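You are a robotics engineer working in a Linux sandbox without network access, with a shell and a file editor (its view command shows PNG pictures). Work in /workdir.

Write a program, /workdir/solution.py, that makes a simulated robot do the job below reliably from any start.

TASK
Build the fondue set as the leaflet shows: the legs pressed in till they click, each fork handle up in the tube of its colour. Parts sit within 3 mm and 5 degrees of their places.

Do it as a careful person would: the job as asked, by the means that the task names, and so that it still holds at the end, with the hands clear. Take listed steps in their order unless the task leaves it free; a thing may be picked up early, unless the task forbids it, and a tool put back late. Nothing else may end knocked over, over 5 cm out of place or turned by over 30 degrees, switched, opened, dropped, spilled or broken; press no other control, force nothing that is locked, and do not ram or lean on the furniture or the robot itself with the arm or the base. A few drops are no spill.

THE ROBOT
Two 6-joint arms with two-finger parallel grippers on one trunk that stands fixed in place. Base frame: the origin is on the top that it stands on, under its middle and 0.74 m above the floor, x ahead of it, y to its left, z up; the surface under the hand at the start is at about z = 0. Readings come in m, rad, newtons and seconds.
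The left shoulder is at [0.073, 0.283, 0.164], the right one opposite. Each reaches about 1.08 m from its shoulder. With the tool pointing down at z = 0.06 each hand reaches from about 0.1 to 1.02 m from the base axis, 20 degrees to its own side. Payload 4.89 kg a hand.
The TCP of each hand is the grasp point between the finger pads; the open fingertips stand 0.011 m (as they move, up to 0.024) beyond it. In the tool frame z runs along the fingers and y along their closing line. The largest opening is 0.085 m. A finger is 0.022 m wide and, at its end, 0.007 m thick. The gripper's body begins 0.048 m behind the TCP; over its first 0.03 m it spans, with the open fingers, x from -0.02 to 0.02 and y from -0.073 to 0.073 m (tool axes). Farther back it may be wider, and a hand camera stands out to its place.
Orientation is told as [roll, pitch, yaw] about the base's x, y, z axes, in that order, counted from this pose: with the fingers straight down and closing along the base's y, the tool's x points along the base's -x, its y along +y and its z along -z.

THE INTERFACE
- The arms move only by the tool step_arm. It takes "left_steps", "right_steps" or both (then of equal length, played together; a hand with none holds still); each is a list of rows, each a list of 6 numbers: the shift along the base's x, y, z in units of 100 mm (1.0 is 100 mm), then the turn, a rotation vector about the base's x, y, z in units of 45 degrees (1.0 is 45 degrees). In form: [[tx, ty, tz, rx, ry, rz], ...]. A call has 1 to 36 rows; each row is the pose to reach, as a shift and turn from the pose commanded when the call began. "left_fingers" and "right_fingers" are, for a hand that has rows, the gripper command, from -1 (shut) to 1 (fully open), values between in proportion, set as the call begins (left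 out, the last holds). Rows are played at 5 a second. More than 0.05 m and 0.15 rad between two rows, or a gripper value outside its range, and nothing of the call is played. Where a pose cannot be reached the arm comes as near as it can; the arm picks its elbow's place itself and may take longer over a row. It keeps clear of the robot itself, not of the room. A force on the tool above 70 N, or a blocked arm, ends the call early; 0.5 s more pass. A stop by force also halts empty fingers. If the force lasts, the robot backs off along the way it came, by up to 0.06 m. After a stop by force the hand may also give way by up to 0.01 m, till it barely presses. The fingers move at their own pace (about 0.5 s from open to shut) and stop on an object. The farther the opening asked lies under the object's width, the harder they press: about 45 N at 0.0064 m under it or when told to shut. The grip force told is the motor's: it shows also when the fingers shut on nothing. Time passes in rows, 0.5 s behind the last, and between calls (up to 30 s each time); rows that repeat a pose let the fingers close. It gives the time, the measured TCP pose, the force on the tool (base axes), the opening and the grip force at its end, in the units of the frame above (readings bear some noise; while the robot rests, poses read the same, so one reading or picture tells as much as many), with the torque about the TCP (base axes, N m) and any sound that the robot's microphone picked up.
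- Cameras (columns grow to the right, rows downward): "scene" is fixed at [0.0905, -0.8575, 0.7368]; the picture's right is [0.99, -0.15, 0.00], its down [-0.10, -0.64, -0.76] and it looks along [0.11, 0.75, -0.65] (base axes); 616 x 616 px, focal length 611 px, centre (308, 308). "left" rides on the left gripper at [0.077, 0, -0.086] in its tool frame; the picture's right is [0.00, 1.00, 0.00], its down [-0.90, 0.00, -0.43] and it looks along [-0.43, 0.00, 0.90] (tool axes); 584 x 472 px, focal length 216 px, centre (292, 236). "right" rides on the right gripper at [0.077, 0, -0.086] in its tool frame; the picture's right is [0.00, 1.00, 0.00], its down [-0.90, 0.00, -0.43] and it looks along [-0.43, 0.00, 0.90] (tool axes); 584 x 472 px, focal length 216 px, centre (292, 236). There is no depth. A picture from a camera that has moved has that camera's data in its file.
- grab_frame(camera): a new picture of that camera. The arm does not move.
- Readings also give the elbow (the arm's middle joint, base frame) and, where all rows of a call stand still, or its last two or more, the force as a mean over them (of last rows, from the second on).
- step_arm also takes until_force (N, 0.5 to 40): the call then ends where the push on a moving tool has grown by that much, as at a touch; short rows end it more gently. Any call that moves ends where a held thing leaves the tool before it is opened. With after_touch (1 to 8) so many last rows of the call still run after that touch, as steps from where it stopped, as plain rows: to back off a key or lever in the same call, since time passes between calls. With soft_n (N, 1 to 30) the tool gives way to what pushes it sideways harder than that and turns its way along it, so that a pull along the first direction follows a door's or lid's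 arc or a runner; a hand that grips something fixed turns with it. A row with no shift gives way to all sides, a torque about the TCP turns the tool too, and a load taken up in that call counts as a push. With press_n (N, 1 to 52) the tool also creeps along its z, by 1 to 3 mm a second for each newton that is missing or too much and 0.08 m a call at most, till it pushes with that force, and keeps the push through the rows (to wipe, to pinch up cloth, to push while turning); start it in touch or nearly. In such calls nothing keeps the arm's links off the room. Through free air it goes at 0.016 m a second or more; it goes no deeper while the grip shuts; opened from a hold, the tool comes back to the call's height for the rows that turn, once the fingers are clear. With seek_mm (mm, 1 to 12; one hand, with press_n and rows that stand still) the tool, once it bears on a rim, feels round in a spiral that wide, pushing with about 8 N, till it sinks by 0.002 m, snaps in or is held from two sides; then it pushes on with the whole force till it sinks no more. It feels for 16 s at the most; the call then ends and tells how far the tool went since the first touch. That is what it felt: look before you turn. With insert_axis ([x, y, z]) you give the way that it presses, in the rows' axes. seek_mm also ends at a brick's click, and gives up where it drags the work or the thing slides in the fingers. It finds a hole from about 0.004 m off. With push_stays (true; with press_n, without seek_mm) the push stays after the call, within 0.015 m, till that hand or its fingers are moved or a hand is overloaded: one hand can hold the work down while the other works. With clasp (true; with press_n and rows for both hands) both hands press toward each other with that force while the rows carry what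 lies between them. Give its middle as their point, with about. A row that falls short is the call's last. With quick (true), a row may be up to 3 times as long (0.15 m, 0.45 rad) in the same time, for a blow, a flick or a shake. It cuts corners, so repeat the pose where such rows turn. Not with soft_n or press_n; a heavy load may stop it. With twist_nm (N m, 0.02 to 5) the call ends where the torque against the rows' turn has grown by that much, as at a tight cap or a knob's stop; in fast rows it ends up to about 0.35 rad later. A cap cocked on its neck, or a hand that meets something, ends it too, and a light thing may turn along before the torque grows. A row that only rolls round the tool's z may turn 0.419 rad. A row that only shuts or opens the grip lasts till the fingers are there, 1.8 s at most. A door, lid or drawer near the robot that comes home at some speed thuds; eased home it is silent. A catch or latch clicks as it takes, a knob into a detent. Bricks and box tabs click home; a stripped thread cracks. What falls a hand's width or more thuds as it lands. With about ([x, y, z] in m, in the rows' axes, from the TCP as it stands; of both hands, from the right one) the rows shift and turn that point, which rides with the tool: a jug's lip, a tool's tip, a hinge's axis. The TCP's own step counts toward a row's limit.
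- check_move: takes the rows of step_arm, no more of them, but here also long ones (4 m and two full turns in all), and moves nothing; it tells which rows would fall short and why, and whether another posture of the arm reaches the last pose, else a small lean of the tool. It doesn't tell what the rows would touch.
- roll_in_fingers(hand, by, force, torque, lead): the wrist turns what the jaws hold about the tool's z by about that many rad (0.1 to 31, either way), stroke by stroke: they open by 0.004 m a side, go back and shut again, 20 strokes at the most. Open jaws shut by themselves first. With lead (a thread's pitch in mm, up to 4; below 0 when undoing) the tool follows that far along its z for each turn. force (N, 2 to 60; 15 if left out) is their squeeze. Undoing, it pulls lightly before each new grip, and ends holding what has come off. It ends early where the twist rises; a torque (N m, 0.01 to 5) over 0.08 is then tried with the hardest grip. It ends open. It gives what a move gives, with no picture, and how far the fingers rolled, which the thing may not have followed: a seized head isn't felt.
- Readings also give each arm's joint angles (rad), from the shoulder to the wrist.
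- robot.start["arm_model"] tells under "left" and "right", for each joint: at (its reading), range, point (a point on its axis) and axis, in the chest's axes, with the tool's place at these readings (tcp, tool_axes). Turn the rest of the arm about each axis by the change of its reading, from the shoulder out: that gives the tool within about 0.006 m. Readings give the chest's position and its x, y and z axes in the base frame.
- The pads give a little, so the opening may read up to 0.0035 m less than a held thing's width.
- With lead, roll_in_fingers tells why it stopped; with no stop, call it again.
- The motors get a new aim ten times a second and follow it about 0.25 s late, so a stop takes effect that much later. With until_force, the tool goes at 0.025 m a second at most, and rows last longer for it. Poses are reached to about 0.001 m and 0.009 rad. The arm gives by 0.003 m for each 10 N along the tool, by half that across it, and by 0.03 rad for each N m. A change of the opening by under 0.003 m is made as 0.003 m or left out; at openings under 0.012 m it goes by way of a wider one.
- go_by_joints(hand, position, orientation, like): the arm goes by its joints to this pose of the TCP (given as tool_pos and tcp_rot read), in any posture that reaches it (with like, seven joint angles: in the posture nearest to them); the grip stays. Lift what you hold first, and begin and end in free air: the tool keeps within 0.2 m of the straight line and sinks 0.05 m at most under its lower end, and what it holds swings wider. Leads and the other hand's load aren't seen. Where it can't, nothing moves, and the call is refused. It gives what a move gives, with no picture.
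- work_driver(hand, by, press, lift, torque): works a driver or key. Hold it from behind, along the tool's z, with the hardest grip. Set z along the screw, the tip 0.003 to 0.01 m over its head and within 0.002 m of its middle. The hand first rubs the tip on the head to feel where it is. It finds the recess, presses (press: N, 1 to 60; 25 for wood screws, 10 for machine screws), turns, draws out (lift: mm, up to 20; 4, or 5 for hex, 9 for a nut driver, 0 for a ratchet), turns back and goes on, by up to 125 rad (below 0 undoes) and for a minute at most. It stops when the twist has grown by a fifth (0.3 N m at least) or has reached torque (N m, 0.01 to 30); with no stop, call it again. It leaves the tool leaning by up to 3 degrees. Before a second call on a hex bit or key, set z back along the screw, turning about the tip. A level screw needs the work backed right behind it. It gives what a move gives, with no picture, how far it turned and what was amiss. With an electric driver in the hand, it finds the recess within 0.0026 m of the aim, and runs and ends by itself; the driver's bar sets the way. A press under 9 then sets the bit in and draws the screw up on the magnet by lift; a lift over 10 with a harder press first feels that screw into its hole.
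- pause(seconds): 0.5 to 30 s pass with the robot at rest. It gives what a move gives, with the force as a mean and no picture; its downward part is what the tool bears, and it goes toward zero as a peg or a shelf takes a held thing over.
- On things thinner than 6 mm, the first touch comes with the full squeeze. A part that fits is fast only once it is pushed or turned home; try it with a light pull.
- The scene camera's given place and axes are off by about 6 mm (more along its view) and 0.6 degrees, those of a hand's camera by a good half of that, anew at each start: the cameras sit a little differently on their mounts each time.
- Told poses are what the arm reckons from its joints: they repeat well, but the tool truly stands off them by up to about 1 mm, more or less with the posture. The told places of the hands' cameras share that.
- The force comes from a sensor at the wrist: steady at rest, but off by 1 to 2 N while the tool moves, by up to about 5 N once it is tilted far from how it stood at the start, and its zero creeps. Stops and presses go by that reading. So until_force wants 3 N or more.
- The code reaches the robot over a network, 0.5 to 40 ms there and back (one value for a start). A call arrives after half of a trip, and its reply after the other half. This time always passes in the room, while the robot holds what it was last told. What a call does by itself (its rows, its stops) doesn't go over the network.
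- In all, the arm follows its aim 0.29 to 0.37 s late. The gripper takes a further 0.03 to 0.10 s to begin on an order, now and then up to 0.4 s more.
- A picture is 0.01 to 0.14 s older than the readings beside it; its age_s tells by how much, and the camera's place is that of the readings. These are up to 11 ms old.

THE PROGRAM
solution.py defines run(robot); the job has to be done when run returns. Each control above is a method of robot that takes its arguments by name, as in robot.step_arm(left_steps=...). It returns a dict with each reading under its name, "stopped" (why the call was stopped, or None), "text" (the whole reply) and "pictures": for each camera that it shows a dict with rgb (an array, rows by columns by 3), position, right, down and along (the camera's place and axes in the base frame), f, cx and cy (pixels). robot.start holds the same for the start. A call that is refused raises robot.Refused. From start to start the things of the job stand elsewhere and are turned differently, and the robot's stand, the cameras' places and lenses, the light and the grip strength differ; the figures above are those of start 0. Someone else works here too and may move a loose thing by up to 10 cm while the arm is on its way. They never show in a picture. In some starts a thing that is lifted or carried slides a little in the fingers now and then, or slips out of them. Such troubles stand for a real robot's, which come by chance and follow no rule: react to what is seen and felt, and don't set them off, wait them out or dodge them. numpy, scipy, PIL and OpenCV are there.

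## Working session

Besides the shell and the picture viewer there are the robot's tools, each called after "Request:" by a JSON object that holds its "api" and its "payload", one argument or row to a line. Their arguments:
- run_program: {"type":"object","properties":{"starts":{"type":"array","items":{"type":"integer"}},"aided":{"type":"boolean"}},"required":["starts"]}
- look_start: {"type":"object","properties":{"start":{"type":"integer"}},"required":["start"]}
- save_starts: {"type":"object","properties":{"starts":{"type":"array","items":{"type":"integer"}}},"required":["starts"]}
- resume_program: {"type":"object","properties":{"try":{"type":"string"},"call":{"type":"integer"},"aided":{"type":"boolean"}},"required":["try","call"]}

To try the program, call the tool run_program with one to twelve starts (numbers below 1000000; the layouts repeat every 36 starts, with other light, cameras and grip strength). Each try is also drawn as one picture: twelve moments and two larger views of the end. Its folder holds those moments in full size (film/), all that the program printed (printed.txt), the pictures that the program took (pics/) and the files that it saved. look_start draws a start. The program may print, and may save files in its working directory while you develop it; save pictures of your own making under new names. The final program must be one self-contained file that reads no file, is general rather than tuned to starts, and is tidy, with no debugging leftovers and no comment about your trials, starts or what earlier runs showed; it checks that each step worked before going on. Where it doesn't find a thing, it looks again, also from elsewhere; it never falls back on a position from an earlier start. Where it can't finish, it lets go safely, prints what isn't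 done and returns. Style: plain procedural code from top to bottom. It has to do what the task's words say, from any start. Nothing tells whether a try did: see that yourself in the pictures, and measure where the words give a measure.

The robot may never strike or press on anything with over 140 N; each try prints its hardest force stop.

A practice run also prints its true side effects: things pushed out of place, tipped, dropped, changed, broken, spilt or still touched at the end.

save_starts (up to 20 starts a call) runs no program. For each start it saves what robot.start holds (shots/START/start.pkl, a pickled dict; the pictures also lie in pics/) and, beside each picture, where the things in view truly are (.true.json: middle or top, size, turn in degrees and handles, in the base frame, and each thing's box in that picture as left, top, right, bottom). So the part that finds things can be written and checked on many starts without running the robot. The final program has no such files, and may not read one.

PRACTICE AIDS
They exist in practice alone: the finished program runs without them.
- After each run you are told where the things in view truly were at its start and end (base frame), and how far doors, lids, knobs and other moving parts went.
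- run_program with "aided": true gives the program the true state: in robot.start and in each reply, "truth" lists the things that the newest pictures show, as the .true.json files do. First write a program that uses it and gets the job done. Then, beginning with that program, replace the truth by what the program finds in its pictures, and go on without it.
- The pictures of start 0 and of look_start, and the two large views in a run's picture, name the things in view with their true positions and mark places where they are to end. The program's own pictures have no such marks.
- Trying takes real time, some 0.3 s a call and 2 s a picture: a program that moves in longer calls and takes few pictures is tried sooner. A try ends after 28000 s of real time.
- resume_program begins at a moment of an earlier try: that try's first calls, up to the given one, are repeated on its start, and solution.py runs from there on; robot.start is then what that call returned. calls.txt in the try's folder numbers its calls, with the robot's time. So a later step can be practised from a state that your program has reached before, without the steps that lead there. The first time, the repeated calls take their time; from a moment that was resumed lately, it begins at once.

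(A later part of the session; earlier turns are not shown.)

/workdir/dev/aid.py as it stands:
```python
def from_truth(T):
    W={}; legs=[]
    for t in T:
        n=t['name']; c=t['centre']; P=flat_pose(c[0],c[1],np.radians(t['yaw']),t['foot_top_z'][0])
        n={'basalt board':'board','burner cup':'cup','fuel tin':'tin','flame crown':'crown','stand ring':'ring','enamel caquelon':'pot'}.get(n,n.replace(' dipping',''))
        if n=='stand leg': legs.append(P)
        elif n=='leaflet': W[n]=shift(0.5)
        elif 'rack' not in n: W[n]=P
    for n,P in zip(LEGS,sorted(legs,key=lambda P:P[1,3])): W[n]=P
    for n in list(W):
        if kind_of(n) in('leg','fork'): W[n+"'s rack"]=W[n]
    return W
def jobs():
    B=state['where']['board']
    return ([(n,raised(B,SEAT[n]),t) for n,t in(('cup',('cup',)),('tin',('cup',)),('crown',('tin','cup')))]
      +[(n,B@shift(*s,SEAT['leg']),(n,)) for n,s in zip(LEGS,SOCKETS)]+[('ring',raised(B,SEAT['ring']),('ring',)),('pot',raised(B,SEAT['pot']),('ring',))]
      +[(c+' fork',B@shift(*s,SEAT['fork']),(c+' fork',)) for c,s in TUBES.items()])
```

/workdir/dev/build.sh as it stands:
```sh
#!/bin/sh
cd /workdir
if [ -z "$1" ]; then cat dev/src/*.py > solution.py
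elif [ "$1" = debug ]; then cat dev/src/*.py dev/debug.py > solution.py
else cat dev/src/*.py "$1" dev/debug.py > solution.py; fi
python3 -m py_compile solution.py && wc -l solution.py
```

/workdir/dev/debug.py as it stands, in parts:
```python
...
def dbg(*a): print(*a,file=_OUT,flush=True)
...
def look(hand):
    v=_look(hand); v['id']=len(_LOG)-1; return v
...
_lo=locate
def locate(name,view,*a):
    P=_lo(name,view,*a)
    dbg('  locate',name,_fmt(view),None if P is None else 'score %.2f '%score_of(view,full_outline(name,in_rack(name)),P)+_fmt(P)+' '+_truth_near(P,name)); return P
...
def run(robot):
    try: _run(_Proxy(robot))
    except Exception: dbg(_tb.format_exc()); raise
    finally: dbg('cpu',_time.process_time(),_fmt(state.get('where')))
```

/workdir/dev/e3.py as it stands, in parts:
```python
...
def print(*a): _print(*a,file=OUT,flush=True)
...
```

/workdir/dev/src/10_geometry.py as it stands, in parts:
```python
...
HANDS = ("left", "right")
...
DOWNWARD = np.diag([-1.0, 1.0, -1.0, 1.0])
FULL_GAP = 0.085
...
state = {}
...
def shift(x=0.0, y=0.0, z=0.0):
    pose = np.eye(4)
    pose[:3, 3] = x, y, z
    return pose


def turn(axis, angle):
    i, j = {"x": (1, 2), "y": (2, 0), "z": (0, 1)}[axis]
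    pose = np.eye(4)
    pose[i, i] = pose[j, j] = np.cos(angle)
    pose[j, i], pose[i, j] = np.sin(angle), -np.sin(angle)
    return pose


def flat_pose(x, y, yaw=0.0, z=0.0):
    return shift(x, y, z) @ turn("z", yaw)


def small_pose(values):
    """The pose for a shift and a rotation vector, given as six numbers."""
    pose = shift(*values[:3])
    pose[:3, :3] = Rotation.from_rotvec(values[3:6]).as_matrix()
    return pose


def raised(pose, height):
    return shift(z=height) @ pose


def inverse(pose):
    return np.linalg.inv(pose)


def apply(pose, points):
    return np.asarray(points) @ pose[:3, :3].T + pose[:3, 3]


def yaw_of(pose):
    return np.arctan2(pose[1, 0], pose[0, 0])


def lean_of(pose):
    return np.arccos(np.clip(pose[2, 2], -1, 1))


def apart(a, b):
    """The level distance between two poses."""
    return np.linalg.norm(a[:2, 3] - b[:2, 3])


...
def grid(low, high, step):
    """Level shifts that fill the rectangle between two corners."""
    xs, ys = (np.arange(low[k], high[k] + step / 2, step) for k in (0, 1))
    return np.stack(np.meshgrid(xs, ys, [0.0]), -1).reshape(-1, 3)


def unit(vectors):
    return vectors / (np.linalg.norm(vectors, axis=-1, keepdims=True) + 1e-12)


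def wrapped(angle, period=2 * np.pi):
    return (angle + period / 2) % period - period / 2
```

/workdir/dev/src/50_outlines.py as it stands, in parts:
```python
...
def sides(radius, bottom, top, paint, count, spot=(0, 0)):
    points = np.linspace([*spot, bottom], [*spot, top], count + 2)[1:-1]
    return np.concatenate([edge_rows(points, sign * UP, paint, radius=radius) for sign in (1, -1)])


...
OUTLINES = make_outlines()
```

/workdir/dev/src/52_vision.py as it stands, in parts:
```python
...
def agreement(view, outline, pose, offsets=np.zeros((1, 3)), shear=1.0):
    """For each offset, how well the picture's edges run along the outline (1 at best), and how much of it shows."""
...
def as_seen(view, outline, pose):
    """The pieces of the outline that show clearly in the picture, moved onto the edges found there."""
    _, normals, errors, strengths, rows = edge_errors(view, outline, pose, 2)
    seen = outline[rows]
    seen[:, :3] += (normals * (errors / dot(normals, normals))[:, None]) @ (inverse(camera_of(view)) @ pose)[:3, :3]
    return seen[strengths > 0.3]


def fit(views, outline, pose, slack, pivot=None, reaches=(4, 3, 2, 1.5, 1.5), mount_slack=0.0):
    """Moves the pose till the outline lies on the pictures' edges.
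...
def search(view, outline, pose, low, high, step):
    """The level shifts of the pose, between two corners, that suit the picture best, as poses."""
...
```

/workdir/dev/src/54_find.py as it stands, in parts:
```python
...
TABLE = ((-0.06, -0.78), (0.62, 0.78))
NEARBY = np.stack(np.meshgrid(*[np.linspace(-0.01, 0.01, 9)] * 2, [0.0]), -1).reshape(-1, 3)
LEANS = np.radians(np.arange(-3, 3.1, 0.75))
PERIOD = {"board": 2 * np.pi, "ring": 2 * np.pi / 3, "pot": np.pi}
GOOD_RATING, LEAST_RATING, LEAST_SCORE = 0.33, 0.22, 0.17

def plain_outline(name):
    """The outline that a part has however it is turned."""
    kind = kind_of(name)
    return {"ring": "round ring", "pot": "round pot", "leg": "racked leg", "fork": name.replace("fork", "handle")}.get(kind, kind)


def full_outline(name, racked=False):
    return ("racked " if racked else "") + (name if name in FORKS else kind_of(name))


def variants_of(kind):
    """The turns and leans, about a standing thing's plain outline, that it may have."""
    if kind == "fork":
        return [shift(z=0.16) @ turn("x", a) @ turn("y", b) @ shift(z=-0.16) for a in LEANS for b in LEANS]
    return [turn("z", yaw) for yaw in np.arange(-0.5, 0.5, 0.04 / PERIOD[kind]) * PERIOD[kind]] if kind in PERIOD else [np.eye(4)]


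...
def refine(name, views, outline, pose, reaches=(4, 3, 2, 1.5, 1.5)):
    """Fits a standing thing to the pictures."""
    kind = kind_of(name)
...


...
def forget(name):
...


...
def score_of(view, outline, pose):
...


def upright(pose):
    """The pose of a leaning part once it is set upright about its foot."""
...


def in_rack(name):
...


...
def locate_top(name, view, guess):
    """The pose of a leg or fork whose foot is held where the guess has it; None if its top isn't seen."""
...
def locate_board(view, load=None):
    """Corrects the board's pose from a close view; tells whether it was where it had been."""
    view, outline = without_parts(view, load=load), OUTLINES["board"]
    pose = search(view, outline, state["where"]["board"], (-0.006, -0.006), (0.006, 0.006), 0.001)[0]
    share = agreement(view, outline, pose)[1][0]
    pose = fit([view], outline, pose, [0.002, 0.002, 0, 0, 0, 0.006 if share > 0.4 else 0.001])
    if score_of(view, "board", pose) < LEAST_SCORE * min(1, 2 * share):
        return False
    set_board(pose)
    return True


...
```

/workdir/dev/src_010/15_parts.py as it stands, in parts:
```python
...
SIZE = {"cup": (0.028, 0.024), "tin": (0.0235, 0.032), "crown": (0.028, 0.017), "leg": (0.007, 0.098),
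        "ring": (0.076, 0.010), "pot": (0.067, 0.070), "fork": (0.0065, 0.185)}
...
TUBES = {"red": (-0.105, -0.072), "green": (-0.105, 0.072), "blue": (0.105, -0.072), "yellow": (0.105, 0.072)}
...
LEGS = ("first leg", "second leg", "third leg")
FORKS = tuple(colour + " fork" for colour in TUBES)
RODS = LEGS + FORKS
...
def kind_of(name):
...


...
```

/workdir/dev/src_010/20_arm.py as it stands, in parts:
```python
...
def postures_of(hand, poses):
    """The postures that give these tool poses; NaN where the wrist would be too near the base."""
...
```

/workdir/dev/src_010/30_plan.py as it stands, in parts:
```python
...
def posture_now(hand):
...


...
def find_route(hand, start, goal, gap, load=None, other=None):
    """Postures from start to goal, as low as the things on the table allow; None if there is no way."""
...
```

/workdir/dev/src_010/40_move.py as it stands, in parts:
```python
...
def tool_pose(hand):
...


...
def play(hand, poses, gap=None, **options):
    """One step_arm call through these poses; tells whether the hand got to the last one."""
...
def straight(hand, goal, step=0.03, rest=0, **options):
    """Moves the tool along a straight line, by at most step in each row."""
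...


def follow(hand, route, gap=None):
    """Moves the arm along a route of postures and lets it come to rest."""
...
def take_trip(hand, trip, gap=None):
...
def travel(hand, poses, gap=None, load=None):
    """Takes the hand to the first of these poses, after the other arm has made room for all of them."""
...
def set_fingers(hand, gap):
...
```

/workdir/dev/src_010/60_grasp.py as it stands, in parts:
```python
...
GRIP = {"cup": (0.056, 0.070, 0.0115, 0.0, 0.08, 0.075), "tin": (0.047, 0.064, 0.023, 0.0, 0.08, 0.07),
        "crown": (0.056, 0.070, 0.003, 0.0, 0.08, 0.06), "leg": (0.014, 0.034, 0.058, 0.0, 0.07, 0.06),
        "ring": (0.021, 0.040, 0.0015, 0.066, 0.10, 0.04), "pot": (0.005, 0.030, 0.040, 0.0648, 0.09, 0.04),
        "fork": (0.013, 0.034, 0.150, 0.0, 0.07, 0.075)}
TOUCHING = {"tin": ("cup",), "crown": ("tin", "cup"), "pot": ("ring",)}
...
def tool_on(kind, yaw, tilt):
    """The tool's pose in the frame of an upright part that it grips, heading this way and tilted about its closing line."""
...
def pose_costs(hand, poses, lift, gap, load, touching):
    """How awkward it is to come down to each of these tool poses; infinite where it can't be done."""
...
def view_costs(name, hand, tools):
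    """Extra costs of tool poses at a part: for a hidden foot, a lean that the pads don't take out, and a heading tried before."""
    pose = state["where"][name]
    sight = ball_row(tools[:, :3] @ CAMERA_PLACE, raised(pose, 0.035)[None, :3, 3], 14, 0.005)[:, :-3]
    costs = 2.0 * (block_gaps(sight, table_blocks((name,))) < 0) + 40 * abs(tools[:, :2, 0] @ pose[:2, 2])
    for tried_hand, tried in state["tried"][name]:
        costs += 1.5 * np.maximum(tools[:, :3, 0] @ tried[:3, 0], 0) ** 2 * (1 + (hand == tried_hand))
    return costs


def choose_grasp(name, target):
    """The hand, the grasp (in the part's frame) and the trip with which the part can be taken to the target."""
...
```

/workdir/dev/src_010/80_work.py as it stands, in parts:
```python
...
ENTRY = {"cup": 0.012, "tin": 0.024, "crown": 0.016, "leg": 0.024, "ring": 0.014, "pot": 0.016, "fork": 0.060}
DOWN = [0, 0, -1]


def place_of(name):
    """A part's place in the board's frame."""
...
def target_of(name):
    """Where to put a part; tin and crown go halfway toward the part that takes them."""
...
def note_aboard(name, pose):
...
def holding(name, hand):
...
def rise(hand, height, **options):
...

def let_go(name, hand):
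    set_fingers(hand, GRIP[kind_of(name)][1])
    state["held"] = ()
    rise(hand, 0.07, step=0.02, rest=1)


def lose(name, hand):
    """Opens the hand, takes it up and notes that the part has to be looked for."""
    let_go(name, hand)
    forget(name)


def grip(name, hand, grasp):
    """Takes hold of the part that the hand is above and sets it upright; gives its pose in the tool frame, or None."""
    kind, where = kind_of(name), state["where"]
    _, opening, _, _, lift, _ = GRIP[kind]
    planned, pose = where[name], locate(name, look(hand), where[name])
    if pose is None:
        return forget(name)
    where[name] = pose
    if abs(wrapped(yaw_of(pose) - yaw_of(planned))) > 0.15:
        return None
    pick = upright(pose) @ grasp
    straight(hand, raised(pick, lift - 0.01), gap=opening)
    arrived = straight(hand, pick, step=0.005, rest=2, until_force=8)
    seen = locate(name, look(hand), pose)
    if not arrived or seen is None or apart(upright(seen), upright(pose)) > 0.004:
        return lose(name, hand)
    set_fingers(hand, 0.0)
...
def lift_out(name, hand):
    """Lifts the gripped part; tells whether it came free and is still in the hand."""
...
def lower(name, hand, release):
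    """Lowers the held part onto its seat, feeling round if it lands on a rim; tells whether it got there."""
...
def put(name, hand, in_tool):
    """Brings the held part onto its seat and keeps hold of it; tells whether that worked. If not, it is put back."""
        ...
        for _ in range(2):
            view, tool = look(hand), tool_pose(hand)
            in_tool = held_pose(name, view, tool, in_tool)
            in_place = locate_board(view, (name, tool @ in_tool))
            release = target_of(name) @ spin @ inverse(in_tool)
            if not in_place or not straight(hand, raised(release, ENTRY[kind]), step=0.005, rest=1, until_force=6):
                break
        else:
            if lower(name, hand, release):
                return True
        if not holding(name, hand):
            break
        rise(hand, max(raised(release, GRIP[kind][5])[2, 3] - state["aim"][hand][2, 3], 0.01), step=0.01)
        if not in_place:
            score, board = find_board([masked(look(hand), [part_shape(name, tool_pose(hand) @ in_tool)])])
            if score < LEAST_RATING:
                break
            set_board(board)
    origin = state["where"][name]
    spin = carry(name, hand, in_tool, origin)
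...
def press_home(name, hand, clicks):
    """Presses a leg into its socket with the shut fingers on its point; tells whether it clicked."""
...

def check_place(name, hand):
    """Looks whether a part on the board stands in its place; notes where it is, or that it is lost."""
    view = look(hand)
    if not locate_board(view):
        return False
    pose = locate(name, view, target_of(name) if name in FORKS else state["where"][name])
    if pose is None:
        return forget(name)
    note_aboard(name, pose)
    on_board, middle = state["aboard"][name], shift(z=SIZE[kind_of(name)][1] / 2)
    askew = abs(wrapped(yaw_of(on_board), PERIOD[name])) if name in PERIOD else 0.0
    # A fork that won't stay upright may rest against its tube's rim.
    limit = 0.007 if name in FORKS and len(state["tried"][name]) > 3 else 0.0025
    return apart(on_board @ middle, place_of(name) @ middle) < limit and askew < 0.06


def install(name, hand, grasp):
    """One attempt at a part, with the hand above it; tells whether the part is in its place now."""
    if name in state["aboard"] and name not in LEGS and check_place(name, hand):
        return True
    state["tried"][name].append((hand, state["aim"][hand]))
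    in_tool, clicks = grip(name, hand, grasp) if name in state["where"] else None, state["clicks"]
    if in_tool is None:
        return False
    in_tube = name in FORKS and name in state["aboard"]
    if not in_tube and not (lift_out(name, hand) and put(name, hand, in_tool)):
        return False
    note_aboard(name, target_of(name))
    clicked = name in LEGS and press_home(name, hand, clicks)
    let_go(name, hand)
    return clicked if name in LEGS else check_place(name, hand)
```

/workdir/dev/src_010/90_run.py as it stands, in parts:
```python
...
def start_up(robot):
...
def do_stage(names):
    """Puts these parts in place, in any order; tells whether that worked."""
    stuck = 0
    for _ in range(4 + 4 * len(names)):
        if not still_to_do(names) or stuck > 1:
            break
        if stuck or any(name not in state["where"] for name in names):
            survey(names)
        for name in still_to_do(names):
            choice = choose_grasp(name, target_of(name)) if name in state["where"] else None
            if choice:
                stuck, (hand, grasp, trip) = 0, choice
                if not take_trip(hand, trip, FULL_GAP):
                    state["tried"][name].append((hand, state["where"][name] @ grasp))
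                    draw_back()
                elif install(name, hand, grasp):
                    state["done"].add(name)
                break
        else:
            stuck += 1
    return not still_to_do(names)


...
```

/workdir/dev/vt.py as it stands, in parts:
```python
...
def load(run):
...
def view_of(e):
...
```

```bash
cd /workdir; cat > /tmp/ed.py <<'E'
def sub(f,a,b,n=1):
    f='/workdir/dev/src/'+f if '/' not in f else f
    s=open(f).read(); assert s.count(a)>=1,(f,a); open(f,'w').write(s.replace(a,b) if n==0 else s.replace(a,b,n))
def func(f,name,new):
    import re
    f='/workdir/dev/src/'+f if '/' not in f else f
    s=open(f).read(); a=s.index('def '+name+'('); m=re.search(r'\n\n\n|\n\n\Z|\n\Z',s[a:]); 
    s=s[:a]+new.strip('\n')+s[a+m.start():] if new.strip() else s[:a]+s[a+m.end():]
    open(f,'w').write(s)
E
python3 - <<'E'
exec(open('/tmp/ed.py').read())
f='54_find.py'
sub(f,'NEARBY = np.stack(np.meshgrid(*[np.linspace(-0.01, 0.01, 9)] * 2, [0.0]), -1).reshape(-1, 3)','NEARBY = grid((-0.01, -0.01), (0.01, 0.01), 0.0025)')
sub(f,'GOOD_RATING, LEAST_RATING, LEAST_SCORE = 0.33, 0.22, 0.17','GOOD_RATING, LEAST_RATING, LEAST_SCORE, LEAST_BOARD_SCORE = 0.33, 0.24, 0.27, 0.17')
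sub(f,'< LEAST_SCORE * min(1, 2 * share)','< LEAST_BOARD_SCORE * min(1, 2 * share)')
func(f,'locate','''
def locate(name, view, guess, span=0.014, any_turn=False):
    """The pose of a standing part that is near the guess, from a close view; None if it isn't there."""
    if name in RODS and name in state["aboard"]:
        return locate_top(name, view, guess)
    kind, outline = kind_of(name), full_outline(name, in_rack(name))
    pose = search(view, OUTLINES[plain_outline(name)], upright(guess), (-span, -span), (span, span), 0.001)[0]
    if kind in PERIOD:
        pose = refine(name, [view], plain_outline(name), pose)
    if any_turn or name in FORKS:
        pose = max((pose @ variant for variant in variants_of(kind)), key=lambda pose: agreement(view, OUTLINES[outline], pose, NEARBY[::10] / 10)[0].max())
    pose = refine(name, [view], outline, pose)
    if name in RODS and lean_of(pose) < 0.015:
        # So slight a lean can't last: the rod stands flat on its foot.
        pose = fit([view], OUTLINES[outline], upright(pose), [0.002, 0.002, 0, 0, 0, 0], reaches=(4, 2, 1.5))
    return pose if score_of(view, outline, pose) > LEAST_SCORE else None
''')
f='60_grasp.py'
sub(f,'"fork": (0.013, 0.034, 0.150, 0.0, 0.07, 0.075)','"fork": (0.013, 0.042, 0.150, 0.0, 0.07, 0.075)')
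sub(f,'''    for tried_hand, tried in state["tried"][name]:''','''    if name in FORKS and name in state["aboard"]:
        # The pads set a fork's foot along their closing line only, so each grip crosses the one before.
        last_hand, last = state["tried"][name][-1]
        return 3 * abs(tools[:, :3, 0] @ last[:3, 0]) + 2 * (hand != last_hand)
    for tried_hand, tried in state["tried"][name]:''')
f='80_work.py'
func(f,'let_go','''
def let_go(name, hand):
    if name in FORKS and holding(name, hand):
        # A fork tips at the least nudge, so the pads leave it by a small step first.
        play(hand, [state["aim"][hand]] * 6, GRIP["fork"][0] + 0.002)
    set_fingers(hand, GRIP[kind_of(name)][1])
    state["held"] = ()
    rise(hand, 0.07, step=0.02, rest=1)
''')
func(f,'lose','''
def lose(name, hand):
    """Opens the hand, takes it up and notes that a part which isn't on the board has to be looked for."""
    let_go(name, hand)
    if name not in state["aboard"]:
        forget(name)


def between_pads(in_tool):
    """A rod's pose in the tool frame once the pads have pressed it flat between them."""
    axis = in_tool[:3, 2]
    pose = small_pose([0, 0, 0, *np.cross(axis, unit(axis * [1, 0, 1]))]) @ shift(*-in_tool[:3, 3]) @ in_tool
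    return shift(in_tool[0, 3], 0, in_tool[2, 3]) @ pose


def stand_upright(hand, in_tool):
    """Turns the held rod about its foot till the readings have it upright."""
    goal = upright(state["aim"][hand] @ in_tool) @ inverse(in_tool)
    for _ in range(3):
        if lean_of(tool_pose(hand) @ in_tool) > 0.0035:
            straight(hand, goal, step=0.002, rest=2)
''')
func(f,'grip','''
def grip(name, hand, grasp, view):
    """Takes hold of the part that the hand is above and sets it upright; gives its pose in the tool frame, or None."""
    kind, where = kind_of(name), state["where"]
    _, opening, _, _, lift, _ = GRIP[kind]
    planned, pose = where[name], locate(name, view, where[name], any_turn=True)
    if pose is None:
        return forget(name)
    where[name] = pose
    if abs(wrapped(yaw_of(pose) - yaw_of(planned))) > 0.15:
        return None
    pick = upright(pose) @ grasp
    straight(hand, raised(pick, lift - 0.01), gap=opening)
    arrived = straight(hand, pick, step=0.005, rest=2, until_force=8)
    seen = locate(name, look(hand), pose)
    if not arrived or seen is None or apart(upright(seen), upright(pose)) > 0.004:
        return lose(name, hand)
    set_fingers(hand, 0.0)
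    if not holding(name, hand):
        return lose(name, hand)
    view, tool, outline = look(hand), tool_pose(hand), full_outline(name)
    pose = tool @ between_pads(inverse(tool) @ seen) if name in RODS else locate(name, view, seen, 0.006)
    if pose is None:
        return lose(name, hand)
    state["held outline"] = as_seen(view, OUTLINES["held " + outline], pose) if name in RODS else OUTLINES[outline]
    in_tool, where[name], state["held"] = inverse(tool) @ pose, upright(pose), (name,)
    if name in RODS:
        stand_upright(hand, in_tool)
    return in_tool
''')
func(f,'check_place','''
def check_place(name, view):
    """Looks whether a part on the board stands in its place, and notes where it is."""
    pose = locate(name, view, state["where"][name], any_turn=True) if locate_board(view) else None
    if pose is None:
        return False
    note_aboard(name, pose)
    on_board, middle = state["aboard"][name], shift(z=SIZE[kind_of(name)][1] / 2)
    askew = abs(wrapped(yaw_of(on_board), PERIOD[name])) if name in PERIOD else 0.0
    # A fork that won't stay upright may rest against its tube's rim.
    limit = 0.007 if name in FORKS and len(state["tried"][name]) > FORK_TRIES else 0.0025
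    return apart(on_board @ middle, place_of(name) @ middle) < limit and askew < 0.06
''')
func(f,'install','''
def install(name, hand, grasp):
    """One attempt at a part, with the hand above it; tells whether the part is in its place now."""
    view = look(hand)
    if name in state["aboard"] and name not in LEGS and check_place(name, view):
        return True
    state["tried"][name].append((hand, state["aim"][hand]))
    in_tool, clicks = grip(name, hand, grasp, view), state["clicks"]
    if in_tool is None:
        return False
    if name not in FORKS or name not in state["aboard"]:
        if not (lift_out(name, hand) and put(name, hand, in_tool)):
            return False
        note_aboard(name, target_of(name))
        state["tried"][name][-1] = hand, state["aim"][hand]
    clicked = name in LEGS and press_home(name, hand, clicks)
    let_go(name, hand)
    return clicked if name in LEGS else check_place(name, look(hand))
''')
sub(f,'''            if lower(name, hand, release):
                return True''','''            if lower(name, hand, release):
                if name in FORKS:
                    stand_upright(hand, in_tool)
                return True''')
sub(f,'DOWN = [0, 0, -1]','DOWN = [0, 0, -1]\nFORK_TRIES = 8')
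sub('90_run.py','for _ in range(4 + 4 * len(names)):','for _ in range(4 + sum(FORK_TRIES + 3 if name in FORKS else 4 for name in names)):')
sub('/workdir/dev/debug.py','''def locate(name,view,*a):
    P=_lo(name,view,*a)''','''def locate(name,view,*a,**k):
    P=_lo(name,view,*a,**k)''')
sub('/workdir/dev/debug.py',"except Exception: dbg(_tb.format_exc()); raise","except Exception as e: dbg(_tb.format_exc()); print('EXCEPTION',repr(e))")
E
grep -n "install \[.*fork" runs/010_start36/notes.txt | head -3; sh dev/n.sh 10 36 280 292
```

```text
290:>>> install [green fork left <0.0 0.0 174.2 y-150.0 l180.0>]
319:>>> install [green fork left <0.0 0.0 174.2 y105.0 l180.0>]
338:>>> install [green fork left <0.0 0.0 174.2 y-135.0 l180.0>]
lower [pot right <327.0 30.0 165.4 y-146.4 l177.7>] -> True  
put [pot right <1.3 -62.9 65.6 y123.6 l179.2>] -> True  
#203 let_go:1133 r t=398.5 p=[0.3273 0.0303 0.1661] F=[0.4 0.8 -0.1] g=0.03  
#204 rise:1129 r t=400.2 p=[0.3271 0.0302 0.2361] F=[0.3 0.6 -1.3] g=0.03  
board v59 True score 0.32 share 0.31 ERR 1.9 -0.0 -0.3 yaw -0.1
locate pot v59 score 0.69 <361.3 -24.1 102.0 y-88.5 l0.0> ERR 0.3 -0.1 -0.0 yaw -0.5
check_place [pot right] -> True  
<<< install  -> True  (1.4s)
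#206 do_stage:1330 r t=405.4 p=[0.4384 -0.4844 0.3599] F=[0.3 1.3 0.0] g=0.03  
#207 do_stage:1330 l t=407.7 p=[0.3161 0.3874 0.2518] F=[0.4 -1.0 0.3] g=0.0849  
>>> install [green fork left <0.0 0.0 174.2 y-150.0 l180.0>]
locate green fork v60 score 0.72 <315.4 384.6 8.0 y-0.0 l0.4> ERR -0.1 0.3 -0.5
#209 grip:1155 l t=409.4 p=[0.3153 0.3847 0.2425] F=[0.0 0.1 0.2] g=0.0336  
```

```bash
cd /workdir; python3 - <<'E'
exec(open('/tmp/ed.py').read())
f='80_work.py'
func(f,'stand_upright','''
def stand_upright(hand, in_tool, goal):
    """Goes to the tool pose at which the held rod is upright, again if the readings say that it still leans."""
    for _ in range(3):
        if lean_of(tool_pose(hand) @ in_tool) > 0.0035:
            straight(hand, goal, step=0.002, rest=2)
''')
sub(f,'''        stand_upright(hand, in_tool)
    return in_tool''','''        stand_upright(hand, in_tool, where[name] @ inverse(in_tool))
    return in_tool''')
sub(f,'''                    stand_upright(hand, in_tool)''','''                    stand_upright(hand, in_tool, raised(release, state["aim"][hand][2, 3] - release[2, 3]))''')
E
cat > dev/mk_resume.py <<'E'
"""mk_resume.py RUNDIR:CALL ... : prints python that restores the state logged at the last picture up to that call"""
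import sys,pickle,base64
S=[]
for a in sys.argv[1:]:
    r,c=a.split(':'); L=pickle.load(open('/workdir/runs/'+r+'/log.pkl','rb')); e=[e for e in L if e['call']<=int(c)][-1]
    S.append((e['hand'],e['tool'],{k:e[k] for k in('base','mount','where','aboard')}))
print(f'''
import pickle,base64
def restore(robot):
    class R: start=dict(robot.start,arm_model={{h:{{"point":[[0,0,0]]}} for h in HANDS}})
    start_up(R); state['robot']=robot; S=pickle.loads(base64.b64decode({base64.b64encode(pickle.dumps(S))!r}))
    state.update(min(S,key=lambda s:np.linalg.norm(s[1]-tool_pose(s[0])))[2])
    state['done']=set(state['aboard'])
''')
E
for s in 36 37 38 39; do grep -n -B12 -m1 "install \[.* fork" runs/010_start$s/notes.txt | grep "#" | cut -c1-60; echo; done
```

```text
278-   #201 put:1225 r t=394.1 p=[0.3271, 0.0298, 0.1813] F=
279-   #202 lower:1205 r t=396.8 p=[0.3273, 0.0304, 0.1661] 
282-   #203 let_go:1133 r t=398.5 p=[0.3273, 0.0303, 0.1661]
283-   #204 rise:1129 r t=400.2 p=[0.3271, 0.0302, 0.2361] F
288-   #206 do_stage:1330 r t=405.4 p=[0.4384, -0.4844, 0.35
289-   #207 do_stage:1330 l t=407.7 p=[0.3161, 0.3874, 0.251

336-   #235 put:1225 l t=457.2 p=[0.0652, -0.2129, 0.1825] F
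337-   #236 lower:1205 l t=460.1 p=[0.0652, -0.2133, 0.1661]
340-   #237 let_go:1133 l t=461.8 p=[0.065, -0.2123, 0.166] 
341-   #238 rise:1129 l t=463.6 p=[0.0649, -0.2128, 0.2363] 
346-   #240 do_stage:1330 l t=470.4 p=[0.1999, 0.2847, 0.251

278-   #201 put:1225 l t=405.0 p=[0.2564, 0.1385, 0.1813] F=
279-   #202 lower:1205 l t=407.8 p=[0.2567, 0.139, 0.1657] F
282-   #203 let_go:1133 l t=409.5 p=[0.2567, 0.139, 0.1656] 
283-   #204 rise:1129 l t=411.2 p=[0.2565, 0.1393, 0.2356] F
288-   #206 do_stage:1330 l t=415.2 p=[0.3319, 0.6122, 0.252

305-   #221 lower:1205 r t=443.8 p=[0.412, -0.0755, 0.1657] 
308-   #222 let_go:1133 r t=445.5 p=[0.412, -0.0755, 0.1657]
309-   #223 rise:1129 r t=447.2 p=[0.4115, -0.0755, 0.2356] 
314-   #225 do_stage:1330 r t=451.7 p=[0.4384, -0.4841, 0.35
315-   #226 do_stage:1330 l t=454.5 p=[0.3647, 0.391, 0.6403
316-   #227 do_stage:1330 l t=457.4 p=[0.3722, 0.3959, 0.251
```

```bash
cd /workdir; python3 dev/mk_resume.py 010_start36:205 010_start37:239 010_start38:205 010_start39:224 > dev/rs_pot.py
cat > /tmp/e7_body.py <<'E'
_cp0=check_place
def check_place(name,view):
    r=_cp0(name,view)
    if name in FORKS:
        t=[t for t in _LOG[-1]['truth'] if t['name'].startswith(name.split()[0])]; T=state['aim'][view['hand']]; a=state['where'][name][:3,2]
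        if _sys._getframe(2).f_lineno>0: dbg('R',name[:3],len(state['tried'][name]),r,'tilt',t and t[0]['tilt'],np.round(np.degrees([a@T[:3,0],a@T[:3,1]]),2),'call',_LOG[-1]['call'])
    return r
def run(robot):
    restore(robot); rng=np.random.default_rng(0)
    do_stage(FORKS)
    for k in range(8):
        name=FORKS[k%4]
        if name not in state['done']: continue
        hand,grasp,trip=choose_grasp(name,target_of(name)); take_trip(hand,trip,FULL_GAP)
        in_tool=grip(name,hand,grasp,look(hand))
        if in_tool is None: continue
        P=state['where'][name]; straight(hand,P@turn('y',rng.choice([-.03,.03]))@inverse(in_tool)) if 0 else None
        T=state['aim'][hand]; F=shift(0,0,.172); straight(hand,T@F@turn('y',rng.choice([-.025,.025]))@inverse(F),step=.002,rest=1)
        state['tried'][name]=[(hand,T)]; let_go(name,hand); dbg('R tip'); state['done'].discard(name)
        check_place(name,look(hand)); do_stage(FORKS)
CAP=700
E
cat dev/rs_pot.py /tmp/e7_body.py > dev/e7.py; sh dev/build.sh dev/e7.py
```

```text
1510 solution.py
```

Request:
{"api": "resume_program", "payload": {
  "try": "010_start36",
  "call": 205,
  "aided": true
}}

```text
start 36: the program ran to its end; ended at 1434 s after 670 calls; force stops 0; side effects: none; picture: runs/012_start36/film.png
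truly, at the start (base frame, m): basalt board middle [0.359, -0.024, 0.036], turned -90.0 degrees; burner cup middle [0.209, -0.418, 0.012], turned 70.0 degrees; fuel tin middle [0.125, 0.031, 0.016], turned -59.0 degrees; flame crown middle [0.114, -0.153, 0.009], turned -116.0 degrees; stand ring middle [0.443, 0.234, 0.005], turned -90.0 degrees; enamel caquelon middle [0.377, -0.283, 0.035], turned -98.0 degrees; green dipping fork middle [0.315, 0.384, 0.101], turned -73.0 degrees; blue dipping fork middle [0.367, 0.401, 0.101], turned -73.0 degrees; yellow dipping fork middle [0.42, 0.417, 0.101], turned -73.0 degrees; red dipping fork middle [0.473, 0.433, 0.101], turned -73.0 degrees; stand leg middle [0.177, 0.284, 0.057], turned 124.0 degrees; stand leg middle [0.207, 0.238, 0.057], turned 124.0 degrees; stand leg middle [0.238, 0.192, 0.057], turned 124.0 degrees; leaflet middle [0.596, -0.134, 0.133], turned -86.0 degrees; fork rack middle [0.394, 0.409, 0.016], turned 17.0 degrees; leg rack middle [0.207, 0.238, 0.016], turned -56.0 degrees
truly, at the end (base frame, m): basalt board middle [0.36, -0.024, 0.036], turned -90.0 degrees; stand ring middle [0.359, -0.024, 0.109], turned -90.0 degrees; enamel caquelon middle [0.361, -0.024, 0.137], turned -88.0 degrees; green dipping fork middle [0.431, 0.08, 0.109], turned -132.0 degrees; blue dipping fork middle [0.287, -0.128, 0.109], turned -143.0 degrees; yellow dipping fork middle [0.428, -0.126, 0.109], turned -143.0 degrees; red dipping fork middle [0.291, 0.078, 0.109], turned -109.0 degrees; stand leg middle [0.326, -0.081, 0.065], turned 78.0 degrees; stand leg middle [0.327, 0.033, 0.065], turned 144.0 degrees; leaflet middle [0.596, -0.134, 0.133], turned -86.0 degrees
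```

```bash
cd /workdir; python3 dev/s.py 12; grep "^R" runs/012_start36/notes.txt | cut -c3- | tr '\n' ';' | sed 's/  */ /g; s/call //g'; cat runs/012_start36/printed.txt | tail -3
```

```text
36 n=669 t=1434.0 cpu 45.48 |gre:l FAIL@3|gre:l FAIL@35|gre:l FAIL@55|gre:l FAIL@75|gre:l FAIL@98|gre:l FAIL@121|gre:l FAIL@142|gre:l FAIL@163|gre:l|yel:l FAIL@205|yel:l FAIL@237|yel:l FAIL@258|yel:l|red:l FAIL@304|red:l FAIL@333|red:l FAIL@354|red:l|blu:l|red:l|gre:l|blu:l|yel:l FAIL@536|yel:l FAIL@557|yel:l|red:l FAIL@620|red:l err2.4,-1.0 FAIL@641|red:l err2.2,-0.9 err2.3,-1.0 err2.3,-1.2 FAIL@661|red:l err2.4,-2.2 FAIL@683|red:l err2.4,-1.9 err2.4,-2.0 err2.5,-2.1 FAIL@703|red:l err2.3,-2.1 FAIL@726|red:l err2.7,-2.1 FAIL@746|red:l err2.8,-2.2 err2.8,-2.4 err2.6,-1.9 FAIL@768|red:l err2.1,-1.8|gre:l|blu:l FAIL@837|blu:l FAIL@858|blu:l|yel:l FAIL@920|yel:l FAIL@943|yel:l FAIL@966|yel:l FAIL@989|yel:l FAIL@1010|yel:l FAIL@1031|yel:l FAIL@1052|yel:l
gre 1 False tilt 3 [3.05 0.15] 24;gre 1 False tilt 3 [0.08 2.93] 26;gre 2 False tilt 3 [ 2.74 -0.3 ] 35;gre 2 False tilt 3 [-0.03 -2.43] 37;gre 3 False tilt 3 [-3.13 0.29] 46;gre 3 False tilt 3 [-0.14 -2.64] 48;gre 4 False tilt 3 [ 1.86 -0.26] 60;gre 4 False tilt 3 [-0.48 -1.88] 62;gre 5 False tilt 3 [ 2.87 -0.25] 74;gre 5 False tilt 3 [0.1 2.71] 76;gre 6 False tilt 2 [ 1.64 -0.12] 86;gre 6 False tilt 2 [-0.58 -1.48] 88;gre 7 False tilt 4 [-3.16 2.95] 98;gre 7 False tilt 4 [-2.6 -2.51] 100;gre 8 False tilt 3 [-5.75 0.54] 110;gre 8 False tilt 3 [0.42 3.06] 112;gre 9 True tilt 3 [ 0.38 -3.09] 122;yel 1 False tilt 2 [2.01 0.54] 145;yel 1 False tilt 2 [-0.65 2.27] 147;yel 2 False tilt 3 [-3.66 -1.15] 157;yel 2 False tilt 3 [-1.1 2.75] 159;yel 3 False tilt 2 [ 0.54 -2.12] 171;yel 3 False tilt 2 [1.56 1.89] 173;yel 4 True tilt 0 [1.76 0.4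 ] 185;red 1 False tilt 3 [-2.92 -0.88] 205;red 1 False tilt 3 [-0.8 2.21] 207;red 2 False tilt 3 [ 2.84 -0.74] 217;red 2 False tilt 3 [0.25 2.93] 219;red 3 False tilt 3 [-2.06 0.41] 229;red 3 False tilt 3 [0.75 1.68] 231;red 4 True tilt 0 [ 0.27 -1.08] 241;blu 1 True tilt 1 [-0.21 0.04] 266;tip;red 1 False tilt 3 [-0.35 0.04] 279;red 1 False tilt 3 [0.48 1.69] 281;red 2 True tilt 0 [ 0.16 -0.69] 292;tip;gre 1 True tilt 0 [ 3.58 -0.24] 306;gre 1 True tilt 0 [-0.34 0.61] 308;tip;blu 1 True tilt 1 [-0.37 -0.03] 323;blu 1 True tilt 1 [0.07 0.81] 325;tip;yel 1 False tilt 4 [ 0.85 -1.65] 337;yel 1 False tilt 4 [1.45 2.59] 339;yel 2 False tilt 4 [ 4.58 -0.89] 349;yel 2 False tilt 4 [-0.99 -3.12] 351;yel 3 False tilt 3 [-4.56 0.17] 363;yel 3 False tilt 3 [-0.32 -3.14] 365;yel 4 True tilt 1 [-0.19 -0.87] 377;tip;red 1 False tilt 3 [-4.72 -1.48] 390;red 1 False tilt 3 [-1.04 1.54] 392;red 2 False tilt 2 [-0.55 0.23] 402;red 2 False tilt 2 [-0.57 -0.07] 404;red 3 False tilt 3 [-2.14 -1.29] 413;red 3 False tilt 3 [-0.72 1.44] 415;red 4 False tilt 2 [-0.75 0.24] 426;red 4 False tilt 2 [-0.58 -0.43] 428;red 5 False tilt 3 [-1.74 -0.83] 437;red 5 False tilt 3 [-0.6 1.02] 439;red 6 False tilt 2 [-0.5 0.16] 451;red 6 False tilt 2 [-0.36 -0.24] 453;red 7 False tilt 3 [-1.07 -0.64] 462;red 7 False tilt 3 [-0.27 0.78] 464;red 8 False tilt 3 [-0.62 1.2 ] 475;red 8 False tilt 3 [-1.34 -0.53] 477;red 9 False tilt 3 [-0.89 0.12] 488;red 9 True tilt 3 [0.42 0.87] 490;tip;gre 1 True tilt 1 [-1.49 -0.18] 503;gre 1 True tilt 1 [ 0.33 -0.2 ] 505;tip;blu 1 False tilt 3 [-3.46 -2.26] 517;blu 1 False tilt 3 [ 1.85 -1.73] 519;blu 2 False tilt 3 [0.11 3.44] 529;blu 2 False tilt 3 [3.12 0.66] 531;blu 3 False tilt 3 [5.31 0.56] 543;blu 3 False tilt 3 [-0.73 2.2 ] 545;blu 4 True tilt 1 [-0.26 -0.17] 555;tip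;yel 1 False tilt 3 [0.87 1.09] 569;yel 1 False tilt 3 [-1.26 2.73] 571;yel 2 False tilt 3 [-3.78 0.76] 583;yel 2 False tilt 3 [0.4 2.63] 585;yel 3 False tilt 3 [-1.1 -3.11] 597;yel 3 False tilt 3 [ 2.81 -1.03] 599;yel 4 False tilt 3 [ 4.45 -0.09] 611;yel 4 False tilt 3 [ 0.07 -2.51] 613;yel 5 False tilt 3 [-3.52 0.93] 623;yel 5 False tilt 3 [-0.84 -3.19] 625;yel 6 False tilt 3 [1.46 0.04] 635;yel 6 False tilt 3 [-0.1 -2.16] 637;yel 7 False tilt 1 [1.62 0.54] 647;yel 7 False tilt 1 [-0.78 1.39] 649;yel 8 False tilt 4 [-4.6 0.22] 659;yel 8 False tilt 4 [-0.13 3.44] 661;yel 9 True tilt 3 [ 3.07 -0.31] 670;
```

```bash
cd /workdir; cat > /tmp/t2.py <<'E'
exec(open('/workdir/dev/vt.py').read())
L=load('/workdir/runs/012_start36')
def use(e): state['mount']=e['mount']; state['where']=dict(e['where']); state['aboard']=dict(e['aboard'])
def free(name,V,P):
    return fit(V,OUTLINES[name],P,[.003,.003,0,.03,.03,0],shift(*P[:3,3]),(2,2,1.5,1.5))
def show(P,T,G): 
    R=T[:3,:2]; return 'foot %5.1f %5.1f lean %5.2f %5.2f'%(*((P-G)[:3,3]@R*1000),*np.degrees(P[:3,2]@R))
B0=L[0]['where']['board']
for i,e in enumerate(L[:-4]):
    name=e['tag'].split(' ',1)[1]
    if not(e['tag'].startswith('install') and L[i+1]['tag'].startswith('install') and L[i+2]['tag'].startswith('grip') and name in e['aboard'] and L[i+2]['tag'].endswith(name) and L[i+4]['tag'].startswith('install')): continue
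    use(e); G=B0@shift(*TUBES[name.split()[0]],.016); V=[view_of(x) for x in L[i:i+5]]; T=L[i+2]['tool']
    P=locate_top(name,V[0],G); F=[free(name,[v],P) for v in V[:3]]; J=free(name,V[:3],P)
    H=free(name,[V[3]],L[i+3]['tool']@between_pads(inverse(L[i+3]['tool'])@J)) if 'between_pads' in globals() else None
    Q=free(name,[V[4]],locate_top(name,V[4],G))
    print(name[:3],e['call'],'A',show(F[0],T,G),'| B',show(F[1],T,G),'| close',show(F[2],T,G),'| joint',show(J,T,G),'| then',show(Q,T,G))
E
OPENBLAS_NUM_THREADS=1 python3 /tmp/t2.py | sed 's/foot //g; s/lean//g'
```

```text
gre 24 A   1.1   1.5   0.05  2.95 | B   0.5  -0.3   0.33  3.61 | close   1.2  -0.6  -0.13  3.69 | joint   1.0  -0.3   0.08  3.56 | then   1.0   1.7   2.70 -0.07
gre 35 A   1.7  -0.9   0.06 -2.70 | B   0.5   0.3   0.53 -3.09 | close   2.2  -0.1  -0.16 -2.95 | joint   1.8  -0.2   0.01 -2.92 | then   1.3  -1.0  -2.75 -0.14
gre 46 A   1.0   1.3   0.00 -2.75 | B   1.5   1.4  -0.11 -2.67 | close   1.7   1.5  -0.24 -2.74 | joint   1.5   1.4  -0.15 -2.70 | then   0.1   0.9   2.74 -0.28
gre 60 A   0.9  -0.1  -0.28 -2.63 | B   0.3  -0.4  -0.21 -2.54 | close   1.8  -0.3  -0.55 -2.54 | joint   1.3  -0.2  -0.42 -2.58 | then   0.1  -2.3   3.20  0.03
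gre 74 A   2.3   0.1   0.07  3.08 | B   1.6   0.0   0.47  3.03 | close   2.0  -0.3   0.05  3.20 | joint   2.1  -0.2   0.13  3.16 | then   1.2   0.5   2.26  0.17
gre 86 A   0.5  -1.2   0.05 -2.26 | B   1.8   0.3  -0.54 -2.80 | close   1.8  -0.6  -0.53 -2.43 | joint   1.5  -1.0  -0.33 -2.29 | then   1.0  -1.5  -2.65  2.12
gre 98 A   1.5   1.0  -2.11 -2.66 | B   1.2   2.1  -2.07 -3.06 | close   2.2   1.6  -2.46 -2.90 | joint   1.7   1.7  -2.22 -2.93 | then   0.7   0.1  -2.88  0.51
gre 110 A   0.1  -0.7   0.75  2.87 | B   0.3  -2.0   0.64  3.33 | close   0.8  -2.0   0.41  3.49 | joint   0.3  -1.6   0.68  3.25 | then   1.3  -0.6  -0.24 -3.01
yel 145 A  -0.2   0.4  -0.29  2.30 | B   4.0   0.1  -1.63  2.57 | close   2.8   0.1  -1.26  2.54 | joint   1.8   0.4  -0.93  2.37 | then   2.8   2.0  -3.90 -1.21
yel 157 A   2.0  -2.8  -1.39  4.01 | B   0.9  -1.4  -0.99  3.41 | close   1.5  -1.7  -1.18  3.45 | joint   1.9  -2.1  -1.34  3.65 | then   1.3   0.5   1.47 -1.58
yel 171 A  -0.5   1.3   1.58  1.59 | B   2.6   0.4   0.55  2.03 | close   1.5   0.5   1.11  1.94 | joint   2.1  -0.1   0.73  2.16 | then   2.2   2.3  -0.53  0.04
red 205 A  -3.1  -2.9  -0.23  4.25 | B  -0.5   0.4  -1.11  2.82 | close   1.1  -1.2  -1.74  3.23 | joint   0.1  -0.6  -1.37  3.10 | then   1.2  -0.3   2.42  0.06
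red 217 A   0.3   1.2   0.34  2.54 | B   0.8   0.8  -0.08  2.65 | close   0.9  -1.0   0.02  3.18 | joint  -0.1  -0.5   0.43  3.08 | then   1.9  -2.3  -3.16  1.51
red 229 A  -2.3  -1.9   1.51  3.16 | B  -1.0   0.1   1.02  2.13 | close   0.4  -1.1   0.51  2.41 | joint  -0.8  -0.5   0.92  2.29 | then  -0.8   1.0  -0.01 -0.85
yel 349 A   0.5  -3.1  -0.37 -2.63 | B   0.9   0.5  -0.74 -3.85 | close   1.0   0.7  -0.59 -3.92 | joint   0.5   0.3  -0.45 -3.73 | then   1.4  -1.4  -3.13 -0.18
yel 363 A   1.4   1.4   0.15 -3.07 | B   3.5  -0.1  -0.46 -2.50 | close   1.8   1.0   0.07 -2.75 | joint   1.9   1.0   0.03 -2.81 | then   3.5  -1.5  -0.07  0.21
red 402 A  -0.1  -0.5  -1.16  0.22 | B   0.8  -2.1  -1.63  0.63 | close   3.7  -1.6  -2.75  0.65 | joint   0.6  -1.0  -1.49  0.37 | then   3.0  -1.6  -4.02 -0.68
red 413 A  -1.5  -3.0  -0.59  4.18 | B  -0.6  -0.0  -0.71  2.84 | close   1.4  -1.6  -1.47  3.26 | joint  -0.5  -0.9  -0.83  3.10 | then  -0.7   0.1  -0.20  1.34
red 426 A  -0.1  -0.7  -1.16 -0.49 | B   1.4  -2.1  -1.94 -0.14 | close   1.1  -2.1  -1.56  0.03 | joint   0.3  -1.8  -1.31 -0.14 | then   2.3  -2.0  -3.66 -0.54
red 437 A  -2.0  -2.3  -0.36  3.77 | B  -0.5  -0.8  -0.77  2.90 | close   0.9  -1.3  -1.27  3.02 | joint  -1.5  -0.5  -0.47  2.80 | then  -0.7  -0.0  -0.27  1.34
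red 451 A   0.0  -0.7  -1.11 -0.50 | B   1.3  -2.3  -1.76 -0.19 | close   1.6  -2.4  -1.71  0.11 | joint   0.5  -2.0  -1.31 -0.12 | then   2.0  -2.7  -3.19 -0.26
red 462 A  -2.7  -2.0  -0.02  3.54 | B  -0.4  -0.6  -0.63  2.70 | close   0.6  -0.8  -1.09  2.69 | joint  -2.0  -0.1  -0.21  2.51 | then  -0.5  -0.0  -0.53  2.80
red 475 A   0.0  -0.5  -2.46 -0.37 | B   1.7   2.1  -3.30 -1.40 | close   2.7  -2.0  -3.34  0.18 | joint   1.5  -0.9  -3.03 -0.39 | then   3.2  -2.1  -3.95  0.47
blu 529 A   2.4  -2.7   2.57  1.59 | B   0.7  -0.2   3.12  0.52 | close   0.6  -0.5   3.02  0.60 | joint   2.2  -0.8   2.59  0.73 | then   2.5  -1.5   2.00  0.74
blu 543 A   1.5   2.5  -0.87  1.88 | B   1.9   2.8  -1.22  1.84 | close   2.5   2.3  -1.15  1.91 | joint   2.0   3.1  -1.04  1.67 | then  -1.1   2.8   0.91 -0.09
yel 583 A   2.2  -3.6   0.72  3.81 | B  -0.3  -1.2   1.40  2.87 | close   1.2  -1.9   1.10  3.10 | joint   2.0  -2.2   0.76  3.27 | then  -0.1   0.1  -0.68 -3.02
yel 597 A  -0.1  -0.1   3.08 -0.95 | B   3.0   0.6   1.98 -1.08 | close   1.5   1.4   2.52 -1.40 | joint   1.6   1.1   2.49 -1.32 | then   3.7   0.1   1.48  0.55
yel 611 A   0.1  -3.7   0.71 -1.42 | B   1.6  -0.3   0.08 -2.58 | close   1.2   0.2   0.39 -2.83 | joint   0.9  -0.2   0.50 -2.62 | then   1.8  -1.3  -3.62  0.74
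yel 623 A   1.3   1.8  -0.23 -3.50 | B   3.2  -0.1  -0.92 -2.70 | close   1.6   0.6  -0.22 -2.91 | joint   1.7   0.6  -0.29 -2.91 | then   2.9   1.0   2.08  0.22
yel 635 A   1.0  -2.9   0.23 -1.74 | B   1.1  -1.2   0.07 -2.33 | close   1.2   0.4  -0.01 -2.97 | joint   0.9  -1.0   0.20 -2.36 | then   2.2  -1.0   0.98  0.12
yel 647 A   1.0   2.2  -0.00  0.58 | B   2.7  -1.4  -0.64  1.84 | close   2.9  -0.3  -0.44  1.40 | joint   3.3  -0.5  -0.70  1.48 | then   4.2   0.9  -4.49 -0.14
yel 659 A   0.9  -4.2   0.24  4.49 | B  -0.3   0.4   0.54  2.85 | close   0.5  -1.4   0.39  3.46 | joint   1.3  -1.8   0.11  3.59 | then   0.9   1.1   3.21 -1.01
```

```bash
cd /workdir
python3 - <<'E'
exec(open('/tmp/ed.py').read())
f='54_find.py'
func(f,'upright','''
def upright(pose, pivot=0.0):
    """The pose of a leaning part once it is set upright about the point of its axis at this height."""
    return flat_pose(*apply(pose, [0, 0, pivot])[:2], yaw_of(pose), pose[2, 3])
''')
sub(f,'fit([view], OUTLINES[outline], upright(pose), [0.002, 0.002, 0, 0, 0, 0], reaches=(4, 2, 1.5))','fit([view], OUTLINES[outline], upright(pose, SIZE[kind][1] / 2), [0.002, 0.002, 0, 0, 0, 0], reaches=(4, 2, 1.5))')
f='80_work.py'
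sub(f,'''    pick = upright(pose) @ grasp
''','''    pivot = 0.018 * in_rack(name)
    pick = upright(pose, pivot) @ grasp
''')
sub(f,'inverse(tool) @ pose, upright(pose), (name,)','inverse(tool) @ pose, upright(pose, pivot), (name,)')
E
python3 dev/mk_resume.py 012_start36:266 > /tmp/rs.py
cat > /tmp/e8_body.py <<'E'
name='green fork'; hand='right'; eye='left'
def side(P):
    v=look(eye); G=upright(P); o=OUTLINES[name]; o=o[(o[:,2]<.15)]
    o=np.concatenate([o,sides(0.0017,.056,.112,'any',14).astype(np.float32),sides(0.0061,.115,.146,'any',8).astype(np.float32)])
    tops=grid((-.08,0),(.08,0),.002); best=max(((agreement(v,o,shift(dx)@G,.185*tops,o[:,2]/.185)[0],dx) for dx in np.arange(-.004,.0041,.0005)),key=lambda s:s[0].max())
    Q=shift(best[1])@shift(*G[:3,3])@turn('y',tops[best[0].argmax(),0])
    Q=fit([v],o,Q,[.003,.001,.001,.02,.03,0],shift(*Q[:3,3]),(2,2,1.5,1.5))
    return Q,'%.2f/%.1f'%(np.degrees(Q[0,2]),(Q-G)[0,3]*1000)
def run(robot):
    restore(robot); rng=np.random.default_rng(0); C=target_of(name)
    best=None
    for t in (55,45,35):
      for d in (.16,.2):
        E=shift(C[0,3],C[1,3]+d,.13)@turn('z',np.pi/2)@turn('y',np.radians(t))@DOWNWARD
        if best is None and travel(eye,[E],FULL_GAP): best=E; dbg('R eye',t,d)
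    picks=[flat_pose(*C[:2,3],h,.016)@tool_on('fork',0,0) for h in (0,np.pi)]
    c=pose_costs(hand,np.array(picks),0.07,0.034,None,(name,)); pick=picks[np.argmin(c)]; dbg('R',c)
    route=find_route(hand,posture_now(hand),postures_of(hand,raised(pick,.07))[0],.042,other=posture_now(eye))
    follow(hand,route,.042); locate_board(look(hand)); C=target_of(name); pick[:2,3]=C[:2,3]
    straight(hand,pick,step=.01,rest=2)
    for trial in range(30):
        Q,s0=side(C)
        g=shift(Q[0,2]*.17)@pick; straight(hand,g,step=.003,rest=1); set_fingers(hand,0.0)
        want=np.radians([0,.3,-.3,0,.6,-.6][trial%6])
        for k in range(3):
            Q,s1=side(C)
            if abs(Q[0,2]-want)<.001 and abs((Q-C)[0,3])<.002: break
            T=tool_pose(hand); F=shift(Q[0,3],C[1,3],.016); goal=shift(*C[:3,3])@turn('y',want-Q[0,2])@inverse(F)@T
            goal=flat_pose(*goal[:2,3],0,goal[2,3])@turn('x',-goal[1,2])@inverse(flat_pose(*goal[:2,3],0,goal[2,3]))@goal
            goal[1,3]=C[1,3]
            straight(hand,goal,step=.002,rest=3)
        else: Q,s1=side(C)
        Fz=state['reading'][hand+'_contact_force']
        play(hand,[state['aim'][hand]],0.015); S=[]
        for k in range(2): S.append(side(C)[1])
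        play(hand,[state['aim'][hand]]*4); S.append(side(C)[1])
        set_fingers(hand,.042); v=look(hand); P=locate_top(name,v,C); t=[t for t in _LOG[-1]['truth'] if t['name'].startswith('green')]
        dbg('R',trial,'before',s0,'held',s1,Fz,'staged',*S,'end',None if P is None else np.degrees(P[:2,2]).round(2),t and t[0]['tilt'])
CAP=700
E
cat /tmp/rs.py /tmp/e8_body.py > dev/e8.py; sh dev/build.sh dev/e8.py
```

```text
1529 solution.py
```

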